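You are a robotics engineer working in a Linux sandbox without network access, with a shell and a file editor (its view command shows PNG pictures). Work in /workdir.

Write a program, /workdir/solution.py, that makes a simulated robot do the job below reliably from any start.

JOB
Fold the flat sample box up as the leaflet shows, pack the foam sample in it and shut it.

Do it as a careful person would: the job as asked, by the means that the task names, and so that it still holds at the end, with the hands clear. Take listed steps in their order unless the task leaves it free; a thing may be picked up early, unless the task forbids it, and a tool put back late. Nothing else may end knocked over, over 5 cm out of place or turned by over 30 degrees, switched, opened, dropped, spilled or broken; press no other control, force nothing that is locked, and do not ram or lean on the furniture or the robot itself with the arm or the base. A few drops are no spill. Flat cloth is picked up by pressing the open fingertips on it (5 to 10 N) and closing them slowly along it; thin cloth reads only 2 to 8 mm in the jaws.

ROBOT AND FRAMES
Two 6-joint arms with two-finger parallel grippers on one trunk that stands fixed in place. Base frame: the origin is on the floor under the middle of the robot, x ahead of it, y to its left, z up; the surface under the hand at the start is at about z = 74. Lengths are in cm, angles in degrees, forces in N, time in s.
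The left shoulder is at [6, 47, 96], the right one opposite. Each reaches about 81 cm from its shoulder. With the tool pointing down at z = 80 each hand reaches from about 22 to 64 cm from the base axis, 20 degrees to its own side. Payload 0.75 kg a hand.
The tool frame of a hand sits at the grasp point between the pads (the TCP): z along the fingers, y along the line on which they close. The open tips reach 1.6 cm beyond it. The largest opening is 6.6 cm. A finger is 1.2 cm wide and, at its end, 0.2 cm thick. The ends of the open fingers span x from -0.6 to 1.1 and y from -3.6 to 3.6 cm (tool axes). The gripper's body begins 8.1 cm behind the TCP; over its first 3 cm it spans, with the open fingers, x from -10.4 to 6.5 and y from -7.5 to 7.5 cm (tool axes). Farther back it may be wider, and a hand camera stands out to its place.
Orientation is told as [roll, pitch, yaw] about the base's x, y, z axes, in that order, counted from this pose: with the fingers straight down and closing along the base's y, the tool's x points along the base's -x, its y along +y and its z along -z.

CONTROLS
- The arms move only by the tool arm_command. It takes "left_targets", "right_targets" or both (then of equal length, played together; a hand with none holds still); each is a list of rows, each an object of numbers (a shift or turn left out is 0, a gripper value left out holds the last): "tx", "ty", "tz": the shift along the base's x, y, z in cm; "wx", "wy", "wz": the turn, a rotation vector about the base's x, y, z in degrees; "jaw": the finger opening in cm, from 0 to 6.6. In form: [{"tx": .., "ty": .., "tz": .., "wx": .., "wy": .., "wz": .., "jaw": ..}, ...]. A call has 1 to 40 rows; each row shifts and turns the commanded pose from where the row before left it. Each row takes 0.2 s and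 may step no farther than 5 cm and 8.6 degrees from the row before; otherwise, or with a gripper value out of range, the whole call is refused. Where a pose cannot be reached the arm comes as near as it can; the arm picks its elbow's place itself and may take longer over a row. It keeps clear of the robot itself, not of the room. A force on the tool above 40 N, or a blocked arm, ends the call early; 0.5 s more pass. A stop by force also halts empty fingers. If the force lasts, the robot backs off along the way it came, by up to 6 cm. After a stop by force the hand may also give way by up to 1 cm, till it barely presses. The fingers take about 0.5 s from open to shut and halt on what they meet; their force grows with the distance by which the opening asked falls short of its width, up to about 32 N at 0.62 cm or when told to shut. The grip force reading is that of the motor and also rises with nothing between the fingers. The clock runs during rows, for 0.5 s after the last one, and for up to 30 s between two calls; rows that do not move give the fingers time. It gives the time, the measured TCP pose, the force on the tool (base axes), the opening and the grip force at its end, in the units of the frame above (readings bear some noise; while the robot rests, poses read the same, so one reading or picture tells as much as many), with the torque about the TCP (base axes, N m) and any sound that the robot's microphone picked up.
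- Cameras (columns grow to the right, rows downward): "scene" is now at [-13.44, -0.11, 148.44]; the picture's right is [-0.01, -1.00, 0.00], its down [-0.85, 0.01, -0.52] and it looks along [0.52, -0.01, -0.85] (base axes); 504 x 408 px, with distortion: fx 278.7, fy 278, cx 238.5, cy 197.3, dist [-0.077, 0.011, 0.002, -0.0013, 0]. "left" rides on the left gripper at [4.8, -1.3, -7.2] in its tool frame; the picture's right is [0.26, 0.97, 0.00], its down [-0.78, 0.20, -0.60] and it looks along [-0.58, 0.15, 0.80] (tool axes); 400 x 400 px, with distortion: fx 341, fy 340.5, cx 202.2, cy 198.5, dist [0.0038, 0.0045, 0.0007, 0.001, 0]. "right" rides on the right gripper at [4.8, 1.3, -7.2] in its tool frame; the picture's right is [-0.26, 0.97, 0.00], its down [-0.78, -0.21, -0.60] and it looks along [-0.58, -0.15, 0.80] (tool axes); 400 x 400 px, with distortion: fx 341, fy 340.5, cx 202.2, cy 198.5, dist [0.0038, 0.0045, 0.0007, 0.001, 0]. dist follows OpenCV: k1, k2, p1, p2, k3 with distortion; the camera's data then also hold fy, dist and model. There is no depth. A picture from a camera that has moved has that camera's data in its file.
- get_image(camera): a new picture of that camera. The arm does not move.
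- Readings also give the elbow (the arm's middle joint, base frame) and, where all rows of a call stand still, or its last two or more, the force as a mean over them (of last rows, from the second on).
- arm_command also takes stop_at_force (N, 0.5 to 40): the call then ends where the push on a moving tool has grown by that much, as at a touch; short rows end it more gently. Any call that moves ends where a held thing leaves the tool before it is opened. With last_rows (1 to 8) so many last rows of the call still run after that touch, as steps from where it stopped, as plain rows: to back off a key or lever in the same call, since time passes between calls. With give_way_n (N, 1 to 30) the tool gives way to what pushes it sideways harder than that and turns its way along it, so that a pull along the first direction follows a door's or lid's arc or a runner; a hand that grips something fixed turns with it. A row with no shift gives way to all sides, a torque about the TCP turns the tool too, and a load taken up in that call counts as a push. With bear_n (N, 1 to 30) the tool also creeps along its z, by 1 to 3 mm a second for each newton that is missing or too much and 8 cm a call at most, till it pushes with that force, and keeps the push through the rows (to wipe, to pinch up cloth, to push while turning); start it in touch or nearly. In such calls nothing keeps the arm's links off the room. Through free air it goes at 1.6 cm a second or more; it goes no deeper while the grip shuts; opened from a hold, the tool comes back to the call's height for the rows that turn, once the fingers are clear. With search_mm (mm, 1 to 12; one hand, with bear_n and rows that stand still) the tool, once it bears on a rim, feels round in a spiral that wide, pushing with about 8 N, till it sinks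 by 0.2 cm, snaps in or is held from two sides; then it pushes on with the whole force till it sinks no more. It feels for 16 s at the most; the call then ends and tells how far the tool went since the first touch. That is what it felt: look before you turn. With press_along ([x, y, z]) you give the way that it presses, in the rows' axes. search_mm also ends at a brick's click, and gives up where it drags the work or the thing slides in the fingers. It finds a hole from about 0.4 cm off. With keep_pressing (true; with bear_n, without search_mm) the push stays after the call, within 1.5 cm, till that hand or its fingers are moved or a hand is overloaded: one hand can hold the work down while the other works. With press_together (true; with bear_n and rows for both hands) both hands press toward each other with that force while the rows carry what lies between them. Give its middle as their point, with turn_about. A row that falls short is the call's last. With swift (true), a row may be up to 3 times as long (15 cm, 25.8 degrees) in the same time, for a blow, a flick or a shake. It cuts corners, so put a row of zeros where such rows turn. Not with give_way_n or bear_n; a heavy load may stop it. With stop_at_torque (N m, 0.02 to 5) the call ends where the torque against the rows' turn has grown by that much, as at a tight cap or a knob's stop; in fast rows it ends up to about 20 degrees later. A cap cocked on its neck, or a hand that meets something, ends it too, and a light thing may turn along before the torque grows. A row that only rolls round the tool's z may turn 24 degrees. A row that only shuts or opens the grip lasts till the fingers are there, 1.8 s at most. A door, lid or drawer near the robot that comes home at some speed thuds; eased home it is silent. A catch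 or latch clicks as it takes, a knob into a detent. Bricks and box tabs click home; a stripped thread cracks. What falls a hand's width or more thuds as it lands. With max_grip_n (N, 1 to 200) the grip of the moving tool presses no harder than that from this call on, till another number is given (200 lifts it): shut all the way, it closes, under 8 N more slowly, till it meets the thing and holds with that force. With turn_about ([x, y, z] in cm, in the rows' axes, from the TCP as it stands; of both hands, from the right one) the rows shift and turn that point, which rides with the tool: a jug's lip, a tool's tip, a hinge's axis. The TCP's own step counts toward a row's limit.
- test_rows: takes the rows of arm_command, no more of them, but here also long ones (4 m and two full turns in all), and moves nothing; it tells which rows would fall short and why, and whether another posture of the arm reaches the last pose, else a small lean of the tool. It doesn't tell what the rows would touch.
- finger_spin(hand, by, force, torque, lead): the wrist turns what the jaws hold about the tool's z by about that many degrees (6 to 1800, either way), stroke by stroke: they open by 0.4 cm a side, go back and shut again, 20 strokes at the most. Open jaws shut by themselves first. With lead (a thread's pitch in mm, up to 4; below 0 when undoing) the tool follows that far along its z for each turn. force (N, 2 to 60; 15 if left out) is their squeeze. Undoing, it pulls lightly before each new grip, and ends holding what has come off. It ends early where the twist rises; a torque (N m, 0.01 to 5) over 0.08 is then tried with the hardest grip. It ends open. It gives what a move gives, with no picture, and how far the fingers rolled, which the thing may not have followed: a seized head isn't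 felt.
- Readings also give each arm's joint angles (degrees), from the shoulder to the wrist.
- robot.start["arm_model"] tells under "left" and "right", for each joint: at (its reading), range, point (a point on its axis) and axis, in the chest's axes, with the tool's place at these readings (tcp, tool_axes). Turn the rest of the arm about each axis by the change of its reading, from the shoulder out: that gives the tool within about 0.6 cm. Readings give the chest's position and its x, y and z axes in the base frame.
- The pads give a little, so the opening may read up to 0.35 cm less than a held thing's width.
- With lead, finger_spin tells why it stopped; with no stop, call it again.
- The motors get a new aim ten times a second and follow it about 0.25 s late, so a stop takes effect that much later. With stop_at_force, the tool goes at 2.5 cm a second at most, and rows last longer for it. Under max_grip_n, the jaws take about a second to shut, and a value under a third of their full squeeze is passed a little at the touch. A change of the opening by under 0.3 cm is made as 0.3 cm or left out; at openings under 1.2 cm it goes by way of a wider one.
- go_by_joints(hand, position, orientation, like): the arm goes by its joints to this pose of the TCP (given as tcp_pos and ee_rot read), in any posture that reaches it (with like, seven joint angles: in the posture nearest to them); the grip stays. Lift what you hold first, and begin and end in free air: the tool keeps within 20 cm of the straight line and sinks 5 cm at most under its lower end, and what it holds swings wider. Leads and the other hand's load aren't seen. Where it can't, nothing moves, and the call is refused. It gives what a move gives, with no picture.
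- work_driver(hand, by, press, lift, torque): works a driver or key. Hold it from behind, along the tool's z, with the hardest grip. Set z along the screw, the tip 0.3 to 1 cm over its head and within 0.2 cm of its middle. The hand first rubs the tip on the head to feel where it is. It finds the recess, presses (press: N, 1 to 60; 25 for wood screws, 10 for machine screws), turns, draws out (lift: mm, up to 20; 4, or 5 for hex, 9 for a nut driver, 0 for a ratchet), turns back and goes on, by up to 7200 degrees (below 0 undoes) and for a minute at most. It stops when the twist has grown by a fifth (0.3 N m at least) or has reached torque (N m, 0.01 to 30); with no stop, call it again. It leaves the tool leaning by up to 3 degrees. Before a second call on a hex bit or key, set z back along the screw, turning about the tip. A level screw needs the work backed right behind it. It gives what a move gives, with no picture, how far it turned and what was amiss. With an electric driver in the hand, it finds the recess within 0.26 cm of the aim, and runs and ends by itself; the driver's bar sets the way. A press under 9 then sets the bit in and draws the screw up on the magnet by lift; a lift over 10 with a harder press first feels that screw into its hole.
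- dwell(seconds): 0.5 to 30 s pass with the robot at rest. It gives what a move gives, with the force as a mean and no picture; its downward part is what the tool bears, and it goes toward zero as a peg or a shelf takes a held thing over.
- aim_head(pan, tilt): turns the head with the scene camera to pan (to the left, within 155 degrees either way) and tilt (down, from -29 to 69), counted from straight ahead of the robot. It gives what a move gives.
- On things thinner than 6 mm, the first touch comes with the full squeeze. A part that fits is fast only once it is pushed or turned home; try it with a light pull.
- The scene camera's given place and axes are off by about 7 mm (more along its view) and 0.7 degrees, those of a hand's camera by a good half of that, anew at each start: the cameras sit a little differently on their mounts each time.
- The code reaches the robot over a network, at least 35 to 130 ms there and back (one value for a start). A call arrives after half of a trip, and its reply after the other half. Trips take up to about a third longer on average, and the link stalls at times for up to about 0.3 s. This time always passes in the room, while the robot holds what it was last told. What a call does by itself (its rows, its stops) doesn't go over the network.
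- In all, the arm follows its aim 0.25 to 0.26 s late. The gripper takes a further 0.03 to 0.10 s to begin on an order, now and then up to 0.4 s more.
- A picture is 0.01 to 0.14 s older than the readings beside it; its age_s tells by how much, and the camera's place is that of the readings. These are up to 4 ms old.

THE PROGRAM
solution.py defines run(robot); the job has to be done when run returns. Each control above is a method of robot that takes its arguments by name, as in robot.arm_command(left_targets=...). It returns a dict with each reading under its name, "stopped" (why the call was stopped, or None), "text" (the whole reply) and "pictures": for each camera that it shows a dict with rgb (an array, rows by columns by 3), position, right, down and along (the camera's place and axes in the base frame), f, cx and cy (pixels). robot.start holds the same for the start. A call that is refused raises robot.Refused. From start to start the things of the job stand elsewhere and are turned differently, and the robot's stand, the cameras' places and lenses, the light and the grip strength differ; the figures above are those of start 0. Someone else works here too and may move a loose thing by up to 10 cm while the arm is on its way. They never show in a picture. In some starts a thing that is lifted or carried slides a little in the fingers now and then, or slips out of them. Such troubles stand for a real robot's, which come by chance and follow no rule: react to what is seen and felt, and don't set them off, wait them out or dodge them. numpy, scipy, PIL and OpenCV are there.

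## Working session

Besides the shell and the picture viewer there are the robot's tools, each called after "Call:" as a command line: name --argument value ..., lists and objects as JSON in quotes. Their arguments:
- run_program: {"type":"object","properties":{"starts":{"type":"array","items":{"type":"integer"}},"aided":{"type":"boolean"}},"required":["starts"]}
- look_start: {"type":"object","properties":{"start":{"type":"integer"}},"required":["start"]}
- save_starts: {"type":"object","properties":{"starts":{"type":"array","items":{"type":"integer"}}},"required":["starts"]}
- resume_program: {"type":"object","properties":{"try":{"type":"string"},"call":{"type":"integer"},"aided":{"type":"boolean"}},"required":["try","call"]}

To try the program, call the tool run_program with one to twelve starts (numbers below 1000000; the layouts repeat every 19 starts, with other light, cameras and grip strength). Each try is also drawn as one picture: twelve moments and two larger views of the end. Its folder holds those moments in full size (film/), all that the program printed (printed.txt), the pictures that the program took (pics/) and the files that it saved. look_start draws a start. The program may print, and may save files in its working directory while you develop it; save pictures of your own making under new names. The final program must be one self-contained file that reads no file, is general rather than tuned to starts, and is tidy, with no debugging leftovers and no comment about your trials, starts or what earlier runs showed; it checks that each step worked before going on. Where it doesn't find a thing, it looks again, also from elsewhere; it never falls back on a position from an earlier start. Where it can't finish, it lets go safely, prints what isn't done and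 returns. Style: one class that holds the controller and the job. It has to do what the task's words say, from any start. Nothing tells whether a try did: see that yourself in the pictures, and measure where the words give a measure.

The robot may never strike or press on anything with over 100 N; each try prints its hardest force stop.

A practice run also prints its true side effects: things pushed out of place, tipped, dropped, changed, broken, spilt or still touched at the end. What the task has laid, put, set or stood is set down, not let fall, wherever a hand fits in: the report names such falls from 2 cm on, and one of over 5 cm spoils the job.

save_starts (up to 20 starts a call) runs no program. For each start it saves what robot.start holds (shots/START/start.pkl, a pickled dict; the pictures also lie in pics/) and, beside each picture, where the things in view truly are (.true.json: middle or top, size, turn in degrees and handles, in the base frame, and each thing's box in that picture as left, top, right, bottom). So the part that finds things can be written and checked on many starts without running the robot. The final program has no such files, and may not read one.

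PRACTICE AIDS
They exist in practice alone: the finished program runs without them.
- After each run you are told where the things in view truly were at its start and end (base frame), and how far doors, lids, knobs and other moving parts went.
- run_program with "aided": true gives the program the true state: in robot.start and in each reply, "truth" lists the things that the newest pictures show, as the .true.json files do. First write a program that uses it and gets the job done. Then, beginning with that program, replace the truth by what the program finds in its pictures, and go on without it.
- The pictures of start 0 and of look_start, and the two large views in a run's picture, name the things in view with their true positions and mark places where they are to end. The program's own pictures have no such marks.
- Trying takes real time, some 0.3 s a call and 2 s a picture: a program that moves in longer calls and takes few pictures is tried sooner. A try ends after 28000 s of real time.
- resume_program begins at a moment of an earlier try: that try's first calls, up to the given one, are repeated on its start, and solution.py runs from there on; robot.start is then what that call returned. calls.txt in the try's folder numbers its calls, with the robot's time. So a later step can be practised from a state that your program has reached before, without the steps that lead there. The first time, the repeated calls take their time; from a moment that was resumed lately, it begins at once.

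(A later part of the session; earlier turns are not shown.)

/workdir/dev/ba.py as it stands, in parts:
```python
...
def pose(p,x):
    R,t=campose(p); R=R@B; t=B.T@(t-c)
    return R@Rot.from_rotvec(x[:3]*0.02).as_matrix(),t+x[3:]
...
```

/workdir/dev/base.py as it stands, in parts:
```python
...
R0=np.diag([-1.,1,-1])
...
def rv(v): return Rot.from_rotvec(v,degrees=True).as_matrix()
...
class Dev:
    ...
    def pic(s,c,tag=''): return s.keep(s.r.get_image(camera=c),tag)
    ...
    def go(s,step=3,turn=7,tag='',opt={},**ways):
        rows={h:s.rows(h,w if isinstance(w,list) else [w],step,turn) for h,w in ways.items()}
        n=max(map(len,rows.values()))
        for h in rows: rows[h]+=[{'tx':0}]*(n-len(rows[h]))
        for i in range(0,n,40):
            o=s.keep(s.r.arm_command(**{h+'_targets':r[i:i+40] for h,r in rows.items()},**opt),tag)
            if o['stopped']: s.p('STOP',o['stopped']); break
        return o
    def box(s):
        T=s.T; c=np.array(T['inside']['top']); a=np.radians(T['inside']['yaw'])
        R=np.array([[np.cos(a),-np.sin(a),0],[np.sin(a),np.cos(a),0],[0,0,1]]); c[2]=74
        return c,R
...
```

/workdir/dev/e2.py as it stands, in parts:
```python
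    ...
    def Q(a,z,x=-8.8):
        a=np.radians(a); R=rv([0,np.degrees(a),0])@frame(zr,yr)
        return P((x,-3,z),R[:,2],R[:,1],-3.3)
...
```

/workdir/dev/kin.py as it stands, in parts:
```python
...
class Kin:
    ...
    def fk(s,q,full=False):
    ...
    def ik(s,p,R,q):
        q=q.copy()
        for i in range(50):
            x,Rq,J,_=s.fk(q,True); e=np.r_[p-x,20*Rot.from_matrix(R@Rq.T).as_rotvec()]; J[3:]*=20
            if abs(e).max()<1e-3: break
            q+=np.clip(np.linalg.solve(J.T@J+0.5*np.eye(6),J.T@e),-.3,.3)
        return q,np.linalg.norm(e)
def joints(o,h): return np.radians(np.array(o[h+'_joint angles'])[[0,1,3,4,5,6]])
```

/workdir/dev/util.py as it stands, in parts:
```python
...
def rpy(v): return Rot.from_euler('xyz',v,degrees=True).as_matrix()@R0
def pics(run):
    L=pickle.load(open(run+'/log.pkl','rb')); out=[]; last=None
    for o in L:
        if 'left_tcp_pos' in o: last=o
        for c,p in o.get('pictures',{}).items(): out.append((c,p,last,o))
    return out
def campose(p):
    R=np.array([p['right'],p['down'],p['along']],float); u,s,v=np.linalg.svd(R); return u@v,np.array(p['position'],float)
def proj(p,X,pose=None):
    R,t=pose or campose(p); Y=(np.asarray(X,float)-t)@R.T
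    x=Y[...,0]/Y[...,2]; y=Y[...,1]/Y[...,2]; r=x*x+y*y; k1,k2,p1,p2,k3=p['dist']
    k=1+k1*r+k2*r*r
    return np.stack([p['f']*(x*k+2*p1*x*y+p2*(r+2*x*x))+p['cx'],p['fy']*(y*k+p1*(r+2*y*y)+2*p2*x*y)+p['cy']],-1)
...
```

View /tmp/a.png

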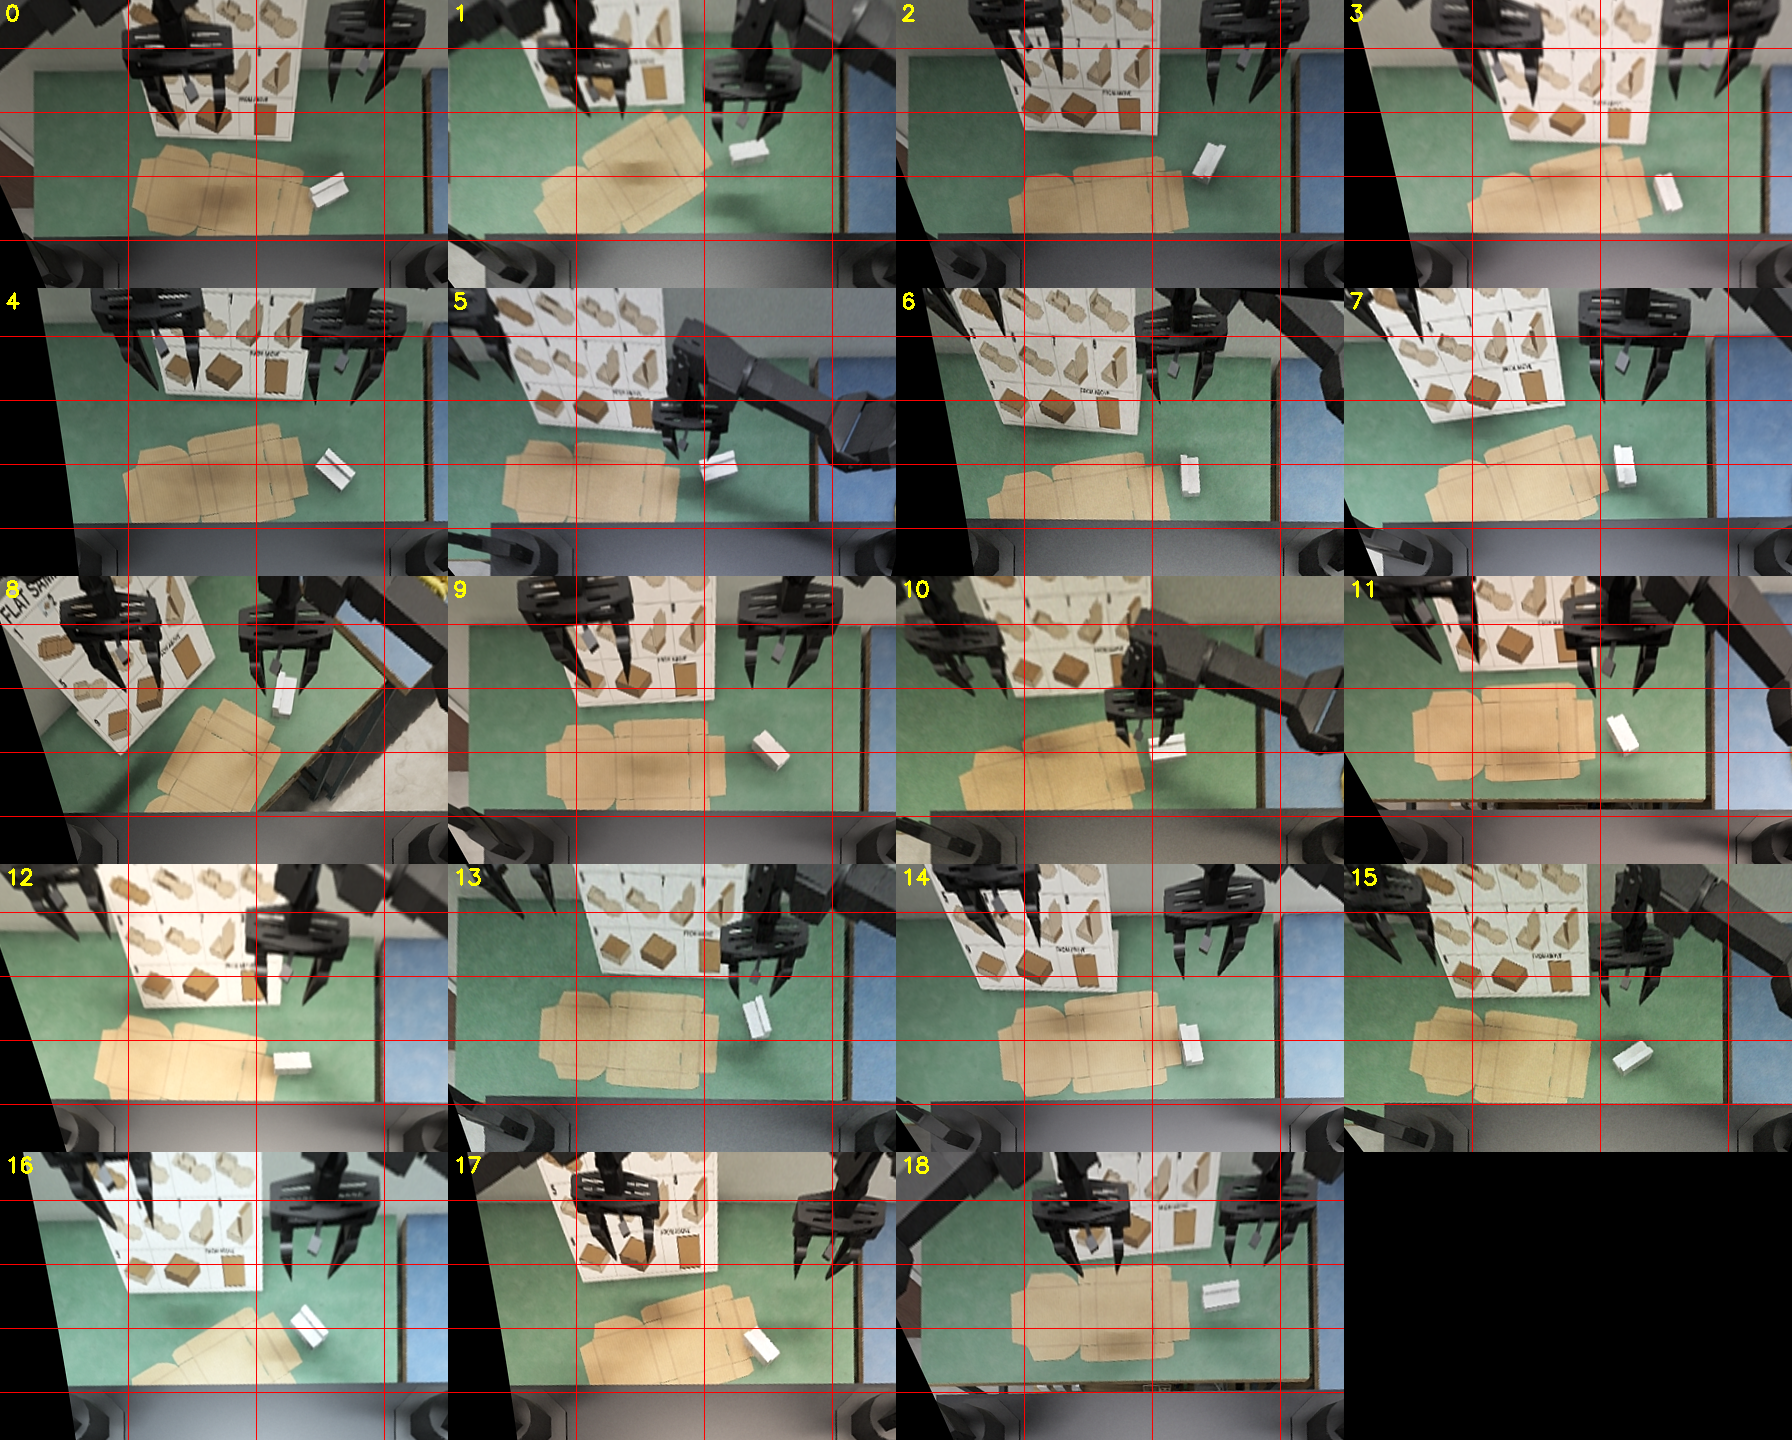

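```bash
cd /workdir
cat > dev/e3.py <<'E'
OUT=np.array([(9.07,-19.85),(9.38,-14.6),(13.6,-14.9),(14.7,-12.9),(14.7,12.2),(13.6,14.2),(9.5,14.4),(13.74,19.3),(13.74,28.9),(8.9,31),(7.65,35.6)])
OUT=np.r_[OUT,OUT[::-1]*[-1,1],OUT[:1]]
OUT=np.concatenate([np.linspace(a,b,int(np.linalg.norm(a-b))+1) for a,b in zip(OUT,OUT[1:])])
BODY=np.array([(x,y,z) for x,y,z in [(0,3.5,1.6),(0,-3.5,1.6),(2.5,7.5,-8),(-2.5,7.5,-8),(2.5,-7.5,-8),(-2.5,-7.5,-8),(6.5,0,-7),(-10.4,2,-10),(-10.4,-2,-10)]],float)
def main(d):
    c,B=d.box(); rng=np.random.default_rng(1)
    W=np.c_[OUT,0*OUT[:,0]]@B.T+c
    d.go(right=([32,-35,105],R0),left=([32,38,105],R0)); d.pic('scene')
    for h,sg in (('left',1),('right',-1)):
        K=Kin(d.r.start,h); q,_=K.ik(d.P[h],d.R[h],joints(d.o,h)); home=q.copy()
        def ok(q,z=77):
            x,R=K.fk(q); X=x+BODY@R.T
            return X[:,2].min()>z and X[:,0].min()>22 and X[:,0].max()<56 and (q>K.rng[:,0]+.1).all() and (q<K.rng[:,1]-.1).all() and q[4]>0.35 and q[2]>0.3
        def to(q0,q1,tag):
            n=int(np.degrees(abs(q1-q0)*[2,2,2,1,1,1]).max()/5)+1
            d.go(step=5,turn=8.5,tag=tag,**{h:[K.fk(q0+(q1-q0)*f) for f in np.linspace(0,1,n+1)[1:]]})
        n=0
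        while n<16:
            p=np.array([rng.uniform(26,52),rng.uniform(-14,24),rng.uniform(79,92)])
            R=rv(np.r_[rng.uniform(-25,25,2)+[-15*sg,0],0])@rv([0,0,rng.uniform(-180,180)])@R0
            q1,e=K.ik(p,R,q)
            if e>0.01 or not all(ok(q+(q1-q)*f) for f in np.linspace(0.1,1,10)): continue
            C=np.array([[0.26*sg,0.97,0],[-0.78,0.2*sg,-0.6],[-0.58,0.15*sg,0.8]]); Y=((W-p)@R-[4.8,-1.3*sg,-7.2])@C.T
            u=Y[:,:2]/Y[:,2:]; vis=(Y[:,2]>0)&(abs(u)<0.55).all(1)&((u[:,1]<-0.3)|(abs(u[:,0])<0.2))
            if vis.sum()<35 or np.linalg.eigvalsh(np.cov(W[vis,:2].T))[0]<6: continue
            to(q,q1,'big'); q=q1; d.pic(h); n+=1
            for k in range(3):
                q1=q+np.radians(rng.normal(size=6)*rng.choice([1,3]))
                if ok(q1): to(q,q1,'small'); q=q1
            if n%4==0: d.pic(h)
        x,R=K.fk(q); q1,_=K.ik(x+[0,0,8],R,q); to(q,q1,'big'); to(q1,home,'big')
    # the platform as the arm's own planner sees it
    for h,y in (('left',5),('right',-5)):
      for z in (75.6,80,86):
        rows=d.rows(h,[([32,y,90],R0),([32,y,z],R0)],40,90); d.P[h]=np.array(d.o[h+'_tcp_pos']); 
        o=d.r.test_rows(**{h+'_targets':rows+[dict(tx=-1)]*22}); d.p(h,z,o['text'][:600])
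E
cat dev/base.py dev/kin.py dev/e3.py > solution.py
```

```text
(no output)
```

Call:
run_program --starts '[4,13]' --aided true

```text
start 4: the program ran to its end; ended at 243 s after 172 calls; force stops 0; side effects: none; picture: runs/009_start4/film.png
truly, at the start (base frame, cm): flat sample box middle [36.2, 4.1, 74.1], turned 10.0 degrees; foam sample middle [36.8, -24.4, 75.7], turned 47.0 degrees; flat sample box inside top [36.2, 4.3, 74.2], turned 10.0 degrees; flat sample box inner wall middle [39.2, -12.8, 74.1], turned to -0.0 degrees (shut 90.0, open 0.0); flat sample box left front ear middle [26.2, -9.5, 74.1], turned to -0.0 degrees (shut 90.0, open 0.0); flat sample box wall top middle [38.7, -10.0, 74.1], turned to -0.0 degrees (shut 90.0, open 0.0); flat sample box front wall middle [38.2, -7.3, 74.1], turned to -0.0 degrees (shut 90.0, open 0.0); flat sample box back wall middle [34.1, 15.5, 74.1], turned to -0.0 degrees (shut 90.0, open 0.0); flat sample box left back ear middle [22.2, 13.3, 74.1], turned to 0.0 degrees (shut 90.0, open 0.0); flat sample box lid middle [32.1, 26.5, 74.1], turned to 0.0 degrees (shut 90.0, open 0.0); flat sample box right back ear middle [46.1, 17.6, 74.1], turned to 0.0 degrees (shut 90.0, open 0.0); flat sample box left side middle [24.2, 2.0, 74.1], turned to 0.0 degrees (shut 90.0, open 0.0); flat sample box left lid wing middle [20.9, 24.9, 74.1], turned to 0.0 degrees (shut 90.0, open 0.0); flat sample box right side middle [48.2, 6.3, 74.1], turned to 0.0 degrees (shut 90.0, open 0.0); flat sample box right front ear middle [50.2, -5.2, 74.1], turned to -0.0 degrees (shut 90.0, open 0.0); flat sample box right lid wing middle [43.2, 28.9, 74.1], turned to 0.0 degrees (shut 90.0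, open 0.0)
truly, at the end (base frame, cm): flat sample box middle [36.2, 4.1, 74.1], turned 10.0 degrees; foam sample middle [36.8, -24.4, 75.7], turned 47.0 degrees; flat sample box inside top [36.2, 4.3, 74.2], turned 10.0 degrees; flat sample box lid flap middle [30.2, 37.2, 74.1], turned to 0.0 degrees (shut 90.0, open 0.0); flat sample box lid middle [32.1, 26.5, 74.1], turned to 0.0 degrees (shut 90.0, open 0.0); flat sample box right lid wing middle [43.2, 28.9, 74.1], turned to 0.0 degrees (shut 90.0, open 0.0); flat sample box left lid wing middle [20.9, 24.9, 74.1], turned to 0.0 degrees (shut 90.0, open 0.0); flat sample box back wall middle [34.1, 15.5, 74.1], turned to -0.0 degrees (shut 90.0, open 0.0); flat sample box inner wall middle [39.2, -12.8, 74.1], turned to -0.0 degrees (shut 90.0, open 0.0); flat sample box right back ear middle [46.1, 17.6, 74.1], turned to 0.0 degrees (shut 90.0, open 0.0); flat sample box wall top middle [38.7, -10.0, 74.1], turned to -0.0 degrees (shut 90.0, open 0.0); flat sample box left front ear middle [26.2, -9.5, 74.1], turned to -0.0 degrees (shut 90.0, open 0.0); flat sample box left back ear middle [22.2, 13.3, 74.1], turned to 0.0 degrees (shut 90.0, open 0.0); flat sample box front wall middle [38.2, -7.3, 74.1], turned to -0.0 degrees (shut 90.0, open 0.0)
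truly, parts that move: flat sample box inner wall turns from 90 (shut) to 0 (open) degrees: -0 at the start, -0 to -0 on the way, -0 at the end; flat sample box left front ear turns from 90 (shut) to 0 (open) degrees: -0 at the start, -0 to -0 on the way, -0 at the end; flat sample box wall top turns from 90 (shut) to 0 (open) degrees: -0 at the start, -0 to -0 on the way, -0 at the end; flat sample box front wall turns from 90 (shut) to 0 (open) degrees: -0 at the start, -0 to -0 on the way, -0 at the end; flat sample box back wall turns from 90 (shut) to 0 (open) degrees: -0 at the start, -0 to -0 on the way, -0 at the end; flat sample box left back ear turns from 90 (shut) to 0 (open) degrees: 0 at the start, 0 to 0 on the way, 0 at the end; flat sample box lid turns from 90 (shut) to 0 (open) degrees: 0 at the start, 0 to 0 on the way, 0 at the end; flat sample box right back ear turns from 90 (shut) to 0 (open) degrees: 0 at the start, 0 to 0 on the way, 0 at the end

start 13: the program ran to its end; ended at 236 s after 173 calls; force stops 0; side effects: none; picture: runs/009_start13/film.png
truly, at the start (base frame, cm): flat sample box middle [40.2, 16.4, 74.1], turned -3.0 degrees; foam sample middle [46.0, -15.2, 75.7], turned 17.0 degrees; flat sample box inside top [40.2, 16.5, 74.2], turned -3.0 degrees; flat sample box inner wall middle [39.5, -0.8, 74.1], turned to -0.0 degrees (shut 90.0, open 0.0); flat sample box wall top middle [39.6, 2.0, 74.1], turned to -0.0 degrees (shut 90.0, open 0.0); flat sample box front wall middle [39.7, 4.8, 74.1], turned to -0.0 degrees (shut 90.0, open 0.0); flat sample box left front ear middle [27.5, 5.3, 74.1], turned to -0.0 degrees (shut 90.0, open 0.0); flat sample box back wall middle [40.8, 27.9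, 74.1], turned to -0.0 degrees (shut 90.0, open 0.0); flat sample box lid middle [41.3, 39.1, 74.1], turned to 0.0 degrees (shut 90.0, open 0.0); flat sample box right back ear middle [52.9, 27.3, 74.1], turned to 0.0 degrees (shut 90.0, open 0.0); flat sample box right lid wing middle [52.6, 39.0, 74.1], turned to 0.0 degrees (shut 90.0, open 0.0); flat sample box right front ear middle [51.9, 4.2, 74.1], turned to -0.0 degrees (shut 90.0, open 0.0); flat sample box left back ear middle [28.6, 28.4, 74.1], turned to 0.0 degrees (shut 90.0, open 0.0); flat sample box left lid wing middle [30.0, 40.0, 74.1], turned to 0.0 degrees (shut 90.0, open 0.0); flat sample box lid flap middle [41.8, 49.9, 74.1], turned to 0.0 degrees (shut 90.0, open 0.0); flat sample box right side middle [52.4, 15.8, 74.1], turned to 0.0 degrees (shut 90.0, open 0.0)
truly, at the end (base frame, cm): flat sample box middle [40.2, 16.4, 74.1], turned -3.0 degrees; foam sample middle [46.0, -15.2, 75.7], turned 17.0 degrees; flat sample box inside top [40.2, 16.5, 74.2], turned -3.0 degrees; flat sample box left lid wing middle [30.0, 40.0, 74.1], turned to 0.0 degrees (shut 90.0, open 0.0); flat sample box left back ear middle [28.6, 28.4, 74.1], turned to 0.0 degrees (shut 90.0, open 0.0); flat sample box lid middle [41.3, 39.1, 74.1], turned to 0.0 degrees (shut 90.0, open 0.0); flat sample box back wall middle [40.8, 27.9, 74.1], turned to -0.0 degrees (shut 90.0, open 0.0); flat sample box lid flap middle [41.8, 49.9, 74.1], turned to 0.0 degrees (shut 90.0, open 0.0); flat sample box left side middle [28.0, 16.9, 74.1], turned to 0.0 degrees (shut 90.0, open 0.0); flat sample box right lid wing middle [52.6, 39.0, 74.1], turned to 0.0 degrees (shut 90.0, open 0.0); flat sample box right back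 ear middle [52.9, 27.3, 74.1], turned to 0.0 degrees (shut 90.0, open 0.0); flat sample box right side middle [52.4, 15.8, 74.1], turned to 0.0 degrees (shut 90.0, open 0.0)
truly, parts that move: flat sample box inner wall turns from 90 (shut) to 0 (open) degrees: -0 at the start, -0 to -0 on the way, -0 at the end; flat sample box wall top turns from 90 (shut) to 0 (open) degrees: -0 at the start, -0 to -0 on the way, -0 at the end; flat sample box front wall turns from 90 (shut) to 0 (open) degrees: -0 at the start, -0 to -0 on the way, -0 at the end; flat sample box left front ear turns from 90 (shut) to 0 (open) degrees: -0 at the start, -0 to -0 on the way, -0 at the end; flat sample box back wall turns from 90 (shut) to 0 (open) degrees: -0 at the start, -0 to -0 on the way, -0 at the end; flat sample box lid turns from 90 (shut) to 0 (open) degrees: 0 at the start, 0 to 0 on the way, 0 at the end; flat sample box right back ear turns from 90 (shut) to 0 (open) degrees: 0 at the start, 0 to 0 on the way, 0 at the end; flat sample box right lid wing turns from 90 (shut) to 0 (open) degrees: 0 at the start, 0 to 0 on the way, 0 at the end
```

```bash
cd /workdir; R=$(ls -d runs/* | tail -1); echo $R; cat $R/out.txt | cut -c1-420
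```

```text
runs/009_start4
left 75.6 left hand would fall short: row 11, 12, 13, 14, 15, 16, 17, 18, 19, 20, 21, 22, 23, 24 (row 11: the arm would meet the robot's body; short by 0.5 cm and 0.0 degrees; no clear posture reaches the last pose from here)
left 80 left hand would fall short: row 15, 16, 17, 18, 19, 20, 21, 22, 23, 24 (row 15: the arm would meet the robot's body; short by 0.7 cm and 0.0 degrees; no clear posture reaches the last pose from here)
left 86 every row is in reach
right 75.6 right hand would fall short: row 11, 12, 13, 14, 15, 16, 17, 18, 19, 20, 21, 22, 23, 24 (row 11: the arm would meet the robot's body; short by 0.6 cm and 0.0 degrees; no clear posture reaches the last pose from here)
right 80 right hand would fall short: row 15, 16, 17, 18, 19, 20, 21, 22, 23, 24 (row 15: the arm would meet the robot's body; short by 0.9 cm and 0.0 degrees; no clear posture reaches the last pose from here)
right 86 every row is in reach
```

```bash
cd /workdir; cat > dev/track.py <<'E'
import sys; sys.path.insert(0,'/workdir/dev')
from util import *; from kin import *
for run in sys.argv[1:]:
  L=pickle.load(open(f'/workdir/runs/{run}/log.pkl','rb'))
  for h in ('left','right'):
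    K=Kin(L[0],h); qp=None; D=[]; s=np.zeros(6)
    for o in L[:-1]:
        if 'clock' not in o: continue
        q=joints(o,h); qc,e=K.ik(o['P'][h],o['R'][h],q); qm,_=K.ik(np.array(o[h+'_tcp_pos']),rpy(o[h+'_ee_rot']),q)
        if qp is not None and abs(qc-qp).max()>1e-3:
            x,R,J,P=K.fk(qm,True); A=J[3:].T
            g=lambda p:np.einsum('ij,ij->i',np.cross(A,p-P),np.tile([0,0,-1.],(6,1)))/100
            com=x+R@[-2,0,-11]
            gw=g(com); gm=g(P[4])*[1,1,1,0,0,0]
            D.append(np.r_[np.degrees(qc-qp),np.degrees(qm-qc),np.degrees(qm),gw,gm,o['tag']=='big'])
        qp=qc
    D=np.array(D); print(run,h,len(D))
    for j in range(6):
        mv,e,q,gw,gm=D[:,j],D[:,6+j],D[:,12+j],D[:,18+j],D[:,24+j]; m=abs(mv)>2.5
        s=np.sign(mv); out=''
        for name,X in (('c,s',np.c_[1+0*s,s]),('+q,g',np.c_[1+0*s,s,q/57.3,gw]),('+s|g|',np.c_[1+0*s,s,q/57.3,gw,s*abs(gw)])):
            b=np.linalg.lstsq(X[m],e[m],rcond=None)[0]; out+=f' | {name} {b} {np.std(e[m]-X[m]@b):.2f}'
        print(' ',j,m.sum(),out)
E
python3 dev/track.py 009_start4 009_start13
```

```text
009_start4 left 63
  0 24  | c,s [-0.07 -0.09] 0.27 | +q,g [-0.58 -0.17  0.82  0.  ] 0.23 | +s|g| [-0.58 -0.17  0.82  0.    0.  ] 0.23
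  1 26  | c,s [ 0.74 -1.04] 0.53 | +q,g [-1.75 -1.16 -0.28  5.71] 0.42 | +s|g| [-1.68 -0.3  -0.61  5.98 -1.83] 0.40
  2 29  | c,s [-0.66 -0.22] 0.72 | +q,g [ 1.46 -0.16 -0.56 -4.54] 0.70 | +s|g| [ 2.48 -2.58 -0.93 -5.94  9.15] 0.65
  3 23  | c,s [-0.63 -0.42] 1.36 | +q,g [ -0.55  -0.27  -2.63 -28.49] 1.29 | +s|g| [ -0.93  -0.92  -2.59 -36.66  20.33] 1.25
  4 24  | c,s [ 1.83 -0.27] 1.15 | +q,g [ 3.89 -0.05 -2.   -8.2 ] 0.98 | +s|g| [ 3.82 -0.39 -2.01 -5.05 20.01] 0.96
  5 31  | c,s [ 0.47 -0.69] 1.11 | +q,g [ -0.07  -0.43  -0.35 -63.69] 0.84 | +s|g| [ -0.07  -0.33  -0.35 -62.89 -15.33] 0.84
009_start4 right 62
  0 20  | c,s [-0.21 -0.16] 0.21 | +q,g [-0.16 -0.15 -0.06  0.  ] 0.21 | +s|g| [-0.16 -0.15 -0.06  0.    0.  ] 0.21
  1 31  | c,s [ 1.56 -0.97] 0.80 | +q,g [-3.05 -1.17  0.09  8.72] 0.44 | +s|g| [-2.94 -0.91  0.1   8.52 -0.49] 0.43
  2 33  | c,s [-1.5   0.09] 1.13 | +q,g [  0.86  -0.3    1.19 -12.79] 0.89 | +s|g| [  2.21  -4.06   1.   -15.95  12.38] 0.86
  3 26  | c,s [ 0.17 -0.52] 1.09 | +q,g [ 0.6  -0.52  0.46 18.11] 1.07 | +s|g| [ 0.59 -0.26  0.14 13.5  -6.96] 1.07
  4 32  | c,s [ 2.22 -0.45] 1.13 | +q,g [ 1.73 -0.51  0.41  3.83] 1.12 | +s|g| [ 1.7  -0.61  0.45  4.33  3.52] 1.12
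  5 29  | c,s [ 0.1  -0.37] 1.06 | +q,g [-1.35 -0.32 -1.02 39.32] 0.88 | +s|g| [ -1.21   0.02  -0.92  36.24 -52.56] 0.87
009_start13 left 64
  0 21  | c,s [ 0.31 -0.15] 0.35 | +q,g [-0.73 -0.3   1.33  0.  ] 0.21 | +s|g| [-0.73 -0.3   1.33  0.    0.  ] 0.21
  1 27  | c,s [ 0.61 -1.3 ] 0.74 | +q,g [-4.03 -1.49 -0.6  10.84] 0.30 | +s|g| [-4.14 -0.85 -0.8  11.35 -1.38] 0.28
  2 21  | c,s [ 0.02 -0.36] 0.72 | +q,g [ 2.15 -0.56  0.31 -9.29] 0.63 | +s|g| [  2.41  -1.12   0.35 -10.31   1.9 ] 0.63
  3 27  | c,s [-0.49 -0.12] 0.92 | +q,g [ -0.7   -0.3    0.56 -16.01] 0.67 | +s|g| [ -0.7   -0.31   0.55 -16.02   0.34] 0.67
  4 23  | c,s [ 0.69 -0.42] 0.85 | +q,g [ 0.36 -0.54  0.29 -8.43] 0.81 | +s|g| [ 0.31 -0.68  0.33 -7.6   7.87] 0.81
  5 31  | c,s [ 0.57 -0.23] 0.93 | +q,g [ 0.13 -0.22  0.4  28.46] 0.76 | +s|g| [ 0.14 -0.2   0.39 28.66 -3.15] 0.76
009_start13 right 62
  0 22  | c,s [-0.32 -0.2 ] 0.19 | +q,g [-0.5  -0.21  0.21  0.  ] 0.18 | +s|g| [-0.5  -0.21  0.21  0.    0.  ] 0.18
  1 24  | c,s [ 1.73 -0.33] 2.04 | +q,g [  6.6   -0.83   8.7  -20.25] 1.75 | +s|g| [  4.63  -5.34   8.54 -16.68   8.65] 1.65
  2 24  | c,s [-2.42  1.76] 3.49 | +q,g [-26.3    0.11   7.29  50.85] 2.47 | +s|g| [-25.01  -5.74   7.13  47.18  19.57] 2.41
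  3 22  | c,s [ 0.79 -0.49] 1.16 | +q,g [ 1.86 -0.3  -0.13 26.53] 1.05 | +s|g| [ 0.82 -1.75  0.04  5.99 33.31] 1.00
  4 30  | c,s [2.31 0.75] 2.29 | +q,g [-2.88 -0.06  4.7  34.57] 1.99 | +s|g| [-3.31 -2.18  5.76 36.33 70.85] 1.80
  5 29  | c,s [-0.14 -0.25] 1.77 | +q,g [-1.47 -0.13 -1.33 63.48] 1.50 | +s|g| [ -1.47  -0.07  -1.33  62.89 -12.1 ] 1.50
```

```bash
cd /workdir; python3 - <<'E'
import sys; sys.path.insert(0,'/workdir/dev')
from util import *; from kin import *
np.set_printoptions(precision=1,suppress=True,linewidth=200,formatter={'float':lambda v:'%5.1f'%v})
L=pickle.load(open(f'/workdir/runs/009_start4/log.pkl','rb')); h='left'
K=Kin(L[0],h); qp=None;n=0
for o in L[:-1]:
    if 'clock' not in o: continue
    q=joints(o,h); qc,e=K.ik(o['P'][h],o['R'][h],q); qm,_=K.ik(np.array(o[h+'_tcp_pos']),rpy(o[h+'_ee_rot']),q)
    if qp is not None and abs(qc-qp).max()>1e-3:
        print(o['tag'][0],np.clip(np.degrees(qc-qp),-99,99),np.degrees(qm-qc),o['P'][h]-pp,10*(o[h+'_tcp_pos']-o['P'][h])); n+=1
        if n>26: break
    qp=qc; pp=o['P'][h]
E
```

```text
Traceback (most recent call last):
  File "<stdin>", line 10, in <module>
IndexError: string index out of range
```

```bash
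cd /workdir; python3 - <<'E'
import sys; sys.path.insert(0,'/workdir/dev')
from util import *; from kin import *
np.set_printoptions(precision=1,suppress=True,linewidth=200,formatter={'float':lambda v:'%.1f'%v})
L=pickle.load(open(f'/workdir/runs/009_start4/log.pkl','rb')); h='left'
K=Kin(L[0],h); qp=None;n=0
for o in L[:-1]:
    if 'clock' not in o: continue
    q=joints(o,h); qc,e=K.ik(o['P'][h],o['R'][h],q); qm,_=K.ik(np.array(o[h+'_tcp_pos']),rpy(o[h+'_ee_rot']),q)
    if qp is not None and abs(qc-qp).max()>1e-3:
        print(o['tag'][:1],np.degrees(qc-qp).round().astype(int),np.degrees(qm-qc),(o['P'][h]-pp).round().astype(int),(10*(o[h+'_tcp_pos']-o['P'][h])).round().astype(int)); n+=1
        if n>24: break
    qp=qc; pp=o['P'][h]
E
```

```text
 [-32 -30  37   0  -8 -32] [-0.6 1.0 -1.2 0.4 0.9 -0.6] [-1 25 -1] [3 0 2]
b [   9   44  -29   10  -19 -161] [-0.1 0.4 -1.4 -0.9 3.3 0.8] [ 16 -17 -14] [-3  5  3]
s [-1 -1  2 -1  0 -1] [0.1 0.9 -2.1 -0.3 3.0 0.4] [ 0  2 -1] [-1  0  2]
s [ 3 -1  2  2  1  5] [-0.1 1.7 -1.9 -0.6 2.6 0.2] [-3 -2  0] [ 0  3 -5]
s [ 1  0 -1 -1  0  0] [-0.1 1.9 -1.1 -0.3 2.5 0.5] [0 0 1] [ -4   4 -10]
b [ -1  -4  29  15 -42 -14] [0.2 1.4 -1.4 -3.0 3.5 2.7] [-2  1 -9] [-6  2 -9]
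s [-2  0  0  0  0  1] [0.4 1.4 -0.9 -2.9 3.1 2.8] [1 1 0] [ -9   2 -10]
s [ 0  1 -3 -1  2 -1] [0.1 0.6 -0.6 -2.5 2.8 2.6] [1 0 0] [-7  3 -5]
s [ 2 -3  2 -4 -6 -4] [0.1 1.4 -0.9 -2.7 3.2 3.1] [ 0 -1  2] [ -7   4 -11]
b [  2   7 -22  -4  58  84] [-0.5 -0.1 -0.2 0.8 1.5 -0.4] [-9  0  4] [-2  2  4]
s [ 1 -1 -3 -2 -1  4] [-0.5 0.7 -0.3 1.0 2.2 -0.5] [ 2 -1  2] [-5  3  0]
s [ 5 -3 -1  3 -1 -2] [-0.6 2.0 -0.0 0.4 1.8 -0.2] [-2 -4  3] [ -4   6 -13]
s [ 0  1 -5 -1  0 -1] [-0.3 0.6 -0.7 0.9 2.4 0.1] [ 2 -1  1] [-4  2  0]
b [ -1  -9  26  26 -39 -68] [0.0 1.9 -1.6 -2.5 2.9 2.5] [-1 -3 -3] [ -3   2 -10]
s [ 1  1 -1  2 -1 -1] [-0.3 1.2 -0.7 -2.1 2.7 2.1] [ 0 -1  0] [ -5   5 -10]
s [1 0 0 0 0 0] [-0.2 1.0 -0.7 -2.0 2.5 2.1] [0 0 0] [-4  4 -8]
s [-2 -1  1 -1  1  1] [0.0 2.0 -1.3 -1.6 2.6 1.6] [1 1 1] [ -4   1 -12]
b [ 10  22 -34 -33   2 -16] [0.1 -0.1 -0.7 -1.2 2.9 1.8] [  8 -10  -3] [-4  5  0]
s [ 2  0  0 -1  0  1] [-0.0 0.4 -1.2 -0.9 2.6 1.2] [-2 -1  0] [-1  3  0]
s [-5 -1 -4 -2  0  0] [0.3 1.7 -1.2 -0.9 3.1 0.9] [6 3 4] [ -5   3 -16]
s [ 4 -3  1 -2  4  8] [-0.1 2.7 -1.8 -0.7 2.5 0.6] [-4 -2  2] [  1   3 -21]
b [ -6 -26  55 -22 -21  45] [0.1 1.2 -1.3 1.8 3.3 -2.2] [-9 21 -7] [-4  2 -6]
s [ 2  2 -4 -1  2 -4] [-0.1 -0.8 -0.4 1.7 2.5 -1.4] [ 1 -2  0] [-3  3  4]
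s [ 5 -2  0 -3  1 -2] [0.1 0.9 -0.8 1.9 3.0 -1.4] [-2 -2  1] [-5  4 -7]
s [-3  4 -5  1  1  1] [0.2 -0.5 -0.8 1.6 3.1 -1.9] [3 0 0] [-5  2  4]
```

```bash
cd /workdir; cat > dev/flat.py <<'E'
import sys; sys.path.insert(0,'/workdir/dev')
from util import *
from scipy.ndimage import map_coordinates, gaussian_filter
HALF=np.array([(0,-19.85),(3.6,-19.85),(3.6,-20.05),(7,-20.05),(7,-19.85),(9.07,-19.85),(9.38,-14.6),(9.81,-14.9),(13.62,-14.9),(14.63,-12.88),(14.64,-8.85),(14.78,-8.85),(14.78,8.62),(14.64,8.62),(14.65,12.2),(13.64,14.23),(9.8,14.23),(9.49,14.42),(10.81,14.95),(12.17,16.41),(13.74,19.27),(13.74,28.88),(9.3,30.65),(9.25,31.1),(8.85,31.1),(7.65,35.58),(0,35.58)])
P=[];N=[]
for sg in (1,-1):
    for a,b in zip(HALF,HALF[1:]):
        d=b-a; L=np.linalg.norm(d)
        if L<0.8: continue
        for f in np.linspace(.25/L,1-.25/L,max(2,int(L/.4))): P.append(np.r_[(a+f*d)*[sg,1],0.16]); N.append([sg*d[1]/L,-d[0]/L,0])
P=np.array(P);N=np.array(N)
def meas(p,g,pose,w):
    u=proj(p,P,pose); T=np.c_[-N[:,1],N[:,0],N[:,2]]
    t=proj(p,P+0.01*T,pose)-u; t/=np.linalg.norm(t,axis=1)[:,None]; n=np.c_[t[:,1],-t[:,0]]
    n*=np.sign(((proj(p,P+0.01*N,pose)-u)*n).sum(1))[:,None]
    s=np.arange(-w-3,w+3.01,0.5); Q=u[:,None]+s[None,:,None]*n[:,None]
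    v=map_coordinates(g,[Q[...,1],Q[...,0]],order=1,cval=np.nan)
    ins,out=v[:,:-12],v[:,12:]; d=v[:,4:-8]-v[:,8:-4]; d=np.nan_to_num(np.where((ins>8)&(out<-8),d,-1),nan=-1)
    k=d.argmax(1); ok=d.max(1)>5; r=np.arange(len(k))
    seg=v[r[:,None],k[:,None]+np.arange(13)]; 
    with np.errstate(all='ignore'): e=s[k]+(np.clip((seg-seg[:,-1:])/(seg[:,:1]-seg[:,-1:]),0,1).sum(1)-0.5)*0.5
    Y=(P-pose[1])@pose[0].T; ok&=(Y[:,2]>3)&(abs(Y[:,:2]).max(1)<1.2*Y[:,2])&np.isfinite(e)
    return ok,u+np.nan_to_num(e)[:,None]*n,n
def move(pose,x): return Rot.from_rotvec(x[:3]).as_matrix().T@pose[0], pose[1]+x[3:]@pose[0]
def fit(p,pose0,ws=(40,25,15,8,4,3,3)):
    im=p['rgb'].astype(float); g=gaussian_filter(im[...,0]-im[...,1],0.6); x=np.zeros(6); S=np.diag(1/np.array([.06,.06,.06,1,1,1])**2)
    for w in ws:
        ok,q,n=meas(p,g,move(pose0,x),w)
        if ok.sum()<10: return None
        for it in range(3):
            f=lambda x:((proj(p,P[ok],move(pose0,x))-q[ok])*n[ok]).sum(1)
            r=f(x); J=np.array([(f(x+1e-4*e)-r)/1e-4 for e in np.eye(6)]).T
            sc=max(w/4/(1+it),0.4); W=1/(1+(r/sc)**2)/sc**2/4
            A=J.T@(J*W[:,None]); x=x-np.linalg.solve(A+S,J.T@(W*r)+S@x)
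    return move(pose0,x),A,int((abs(r)<1).sum()),ok.sum(),np.median(abs(r))
def truthbox(o):
    T={t['name']:t for t in o}; A=[];Bp=[]
    ref={'inner wall':(0,-17.33),'front wall':(0,-11.68),'back wall':(0,11.42),'lid':(0,22.6),'left side':(-12.2,-.12),'right side':(12.2,-.12),'lid flap':(0,33.37),'':(0,-0.1),'wall top':(0,-14.55),'left front ear':(-12.22,-11.87),'right front ear':(12.22,-11.87),'left back ear':(-12.22,11.42),'right back ear':(12.22,11.42)}
    for k,v in ref.items():
        n=('flat sample box '+k).strip()
        if n in T: A.append(v); Bp.append(T[n]['centre'][:2])
    A=np.array(A)@[1,1j]; Bp=np.array(Bp)@[1,1j]; z=((Bp-Bp.mean())*np.conj(A-A.mean())).sum(); z/=abs(z); c=Bp.mean()-z*A.mean()
    return np.array([c.real,c.imag,74.]),Rot.from_rotvec([0,0,np.angle(z)]).as_matrix()
if __name__=='__main__':
  for run in sys.argv[1:]:
    ps=pics('/workdir/runs/'+run); c,B=truthbox(ps[0][3]['truth']); out=[]
    for cam,p,o,_ in ps[3:]:
        R,t=campose(p); r=fit(p,(R@B,B.T@(t-c)))
        if r is None: print('fail'); continue
        (R1,t1),A,n,m,med=r; R1=R1@B.T; t1=B@t1+c
        if n<0.85*m: print(cam,'poor',n,m,med); continue
        out.append((cam,{k:v for k,v in p.items() if k!='rgb'},{k:v for k,v in o.items() if k!='pictures'},R1,t1,A))
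    print(run,len(out)); pickle.dump((ps[0][3]['arm_model'],out),open('/workdir/runs/'+run+'/fits.pkl','wb'))
E
python3 dev/flat.py 009_start4 009_start13
cat > dev/cal.py <<'E'
import sys; sys.path.insert(0,'/workdir/dev')
from util import *; from kin import *
from scipy.optimize import least_squares
for run in sys.argv[1:]:
  am,F=pickle.load(open('/workdir/runs/'+run+'/fits.pkl','rb'))
  for h in ('left','right'):
    K=Kin(dict(arm_model=am),h); D=[]
    for cam,p,o,R1,t1,A in F:
        if cam!=h: continue
        x=np.array(o[h+'_tcp_pos']); R=rpy(o[h+'_ee_rot']); q,_=K.ik(x,R,joints(o,h)); _,_,J,P=K.fk(q,True); Ax=J[3:].T
        g=lambda p:np.einsum('ij,j->i',np.cross(Ax,p-P),[0,0,-1.])/100
        Rc,tc=campose(p); 
        D.append((q,g(x+R@[-2,0,-11]),g(P[4])*[1,1,1,0,0,0],Rc@R,R.T@(tc-x),R1,t1,np.linalg.cholesky(np.linalg.inv(np.linalg.inv(A+1e-3*np.eye(6))+np.diag([.003**2]*3+[.08**2]*3))).T,A))
    def res(z,mode,raw=False):
        out=[]
        for q,gw,gm,M,m,R1,t1,Lw,A in D:
            dq=z[:6].copy()
            if mode>=1: dq+=z[12:18]*gw/np.array([1,.5,.3,.05,.05,.02])
            if mode>=2: dq+=z[18:24]*np.tanh(gw/0.005)
            if mode>=3: dq+=z[24:30]*np.sin(q)+z[30:36]*np.cos(q)
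            x,R=K.fk(q+dq); Rc=Rot.from_rotvec(z[6:9]).as_matrix()@M@R.T; tc=x+R@(m+z[9:12])
            e=np.r_[Rot.from_matrix(Rc@R1.T).as_rotvec(),Rc@(t1-tc)]
            if raw:
                S=np.linalg.inv(A+np.diag([1/.02**2]*3+[1/.5**2]*3))@A; e=S@e
                tip=M@(np.array([0,0,1.6])-m); out.append(np.r_[np.degrees(Rc.T@e[:3]),Rc.T@(e[3:]+np.cross(e[:3],tip))])
            else: out.append(Lw@e)
        if raw: return np.array(out)
        return np.r_[np.concatenate(out),z/np.r_[.02,.02,.02,.05,.05,.08,[.007]*3,[.3]*3,[.02]*24]]
    print(run,h,len(D),'raw rms',np.sqrt((res(np.zeros(36),0,True)**2).mean(0)))
    for mode in range(4):
        s=least_squares(res,np.zeros(36),args=(mode,)); z=s.x
        print('  ',mode,'rms',np.sqrt((res(z,mode,True)**2).mean(0)),'off',np.degrees(z[:6]),'mount',np.degrees(z[6:9]),z[9:12]); 
        if mode in(2,): print('        ',np.degrees(z[12:18]),np.degrees(z[18:24]))
E
python3 dev/cal.py 009_start4 009_start13
```

```text
009_start4 41
009_start13 41
009_start4 left 20 raw rms [1.39 0.86 1.93 0.32 0.38 0.24]
   0 rms [0.08 0.09 0.06 0.04 0.03 0.05] off [-0.49 -0.19  0.24  1.58 -0.33  0.7 ] mount [ 0.29 -0.26 -0.23] [-0.42 -0.16  0.1 ]
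   1 rms [0.07 0.1  0.05 0.04 0.03 0.05] off [-0.49  0.02  0.05  1.59 -0.32  0.7 ] mount [ 0.29 -0.26 -0.24] [-0.42 -0.16  0.1 ]
   2 rms [0.07 0.09 0.04 0.04 0.03 0.05] off [-0.49  0.01  0.02  1.8  -0.32  0.71] mount [ 0.29 -0.26 -0.23] [-0.42 -0.16  0.09]
         [ 0.   -0.22  0.19 -0.09 -0.05  0.22] [ 0.    0.01  0.02  0.29  0.02 -0.06]
   3 rms [0.06 0.09 0.05 0.02 0.03 0.05] off [-0.29 -0.09  0.15  1.46 -0.24  0.66] mount [ 0.28 -0.27 -0.24] [-0.4  -0.16  0.06]
009_start4 right 20 raw rms [1.03 4.76 2.1  0.4  1.77 0.71]
   0 rms [0.35 0.24 0.21 0.12 0.11 0.12] off [-1.5   0.33 -1.22  2.4   4.38  1.56] mount [-0.19  0.11  0.05] [ 0.89  0.15 -0.88]
   1 rms [0.27 0.21 0.22 0.1  0.13 0.1 ] off [-1.56  1.06 -0.45  2.83  4.64  1.49] mount [-0.25  0.23  0.14] [ 0.85  0.19 -1.  ]
   2 rms [0.26 0.21 0.23 0.1  0.13 0.1 ] off [-1.57  0.55 -0.26  2.07  4.64  1.48] mount [-0.25  0.22  0.14] [ 0.85  0.19 -0.99]
         [ 0.   -0.43 -1.01  0.42 -0.16 -0.23] [ 0.    0.55 -0.26 -0.79  0.01  0.32]
   3 rms [0.23 0.22 0.21 0.1  0.13 0.09] off [-1.35  0.35 -0.24  1.75  4.72  0.93] mount [-0.26  0.2   0.12] [ 0.84  0.18 -0.96]
009_start13 left 20 raw rms [2.88 2.38 3.72 0.82 0.62 0.5 ]
   0 rms [0.11 0.17 0.1  0.09 0.06 0.08] off [-1.93 -0.41  0.7   4.91 -0.37 -0.68] mount [ 0.28 -0.02  0.02] [-0.4   0.36  0.38]
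   1 rms [0.09 0.16 0.08 0.08 0.05 0.05] off [-1.92 -1.17  0.72  4.84 -0.34 -0.6 ] mount [ 0.25 -0.05  0.  ] [-0.39  0.36  0.44]
   2 rms [0.09 0.15 0.08 0.08 0.04 0.05] off [-1.91 -0.6   0.38  4.82 -0.36 -0.58] mount [ 0.25 -0.05  0.  ] [-0.4   0.37  0.44]
         [-0.    0.74 -0.02 -0.05 -0.03 -0.3 ] [ 0.   -0.6   0.38  0.05  0.08  0.24]
   3 rms [0.09 0.15 0.06 0.06 0.04 0.06] off [-0.81 -0.37  0.43  4.68 -0.74 -0.54] mount [ 0.23 -0.07 -0.01] [-0.37  0.35  0.48]
009_start13 right 20 raw rms [2.28 1.84 3.31 0.45 0.21 0.76]
   0 rms [0.13 0.12 0.12 0.1  0.1  0.06] off [ 1.08  0.71 -0.85 -3.22  0.63 -0.79] mount [-0.11 -0.32 -0.26] [0.2  0.12 0.15]
   1 rms [0.1  0.16 0.06 0.11 0.08 0.05] off [ 1.08  0.42 -0.86 -3.33  0.55 -0.76] mount [-0.14 -0.36 -0.29] [0.21 0.12 0.19]
   2 rms [0.1  0.15 0.07 0.11 0.08 0.05] off [ 1.08  0.23 -0.49 -3.32  0.56 -0.77] mount [-0.12 -0.36 -0.29] [0.21 0.12 0.19]
         [ 0.    0.15  0.18 -0.19  0.16  0.7 ] [ 0.    0.23 -0.49  0.07 -0.02 -0.22]
   3 rms [0.1  0.14 0.08 0.07 0.06 0.05] off [ 0.59  0.08 -0.47 -2.58  0.64 -0.83] mount [-0.07 -0.39 -0.29] [0.25 0.15 0.11]
```

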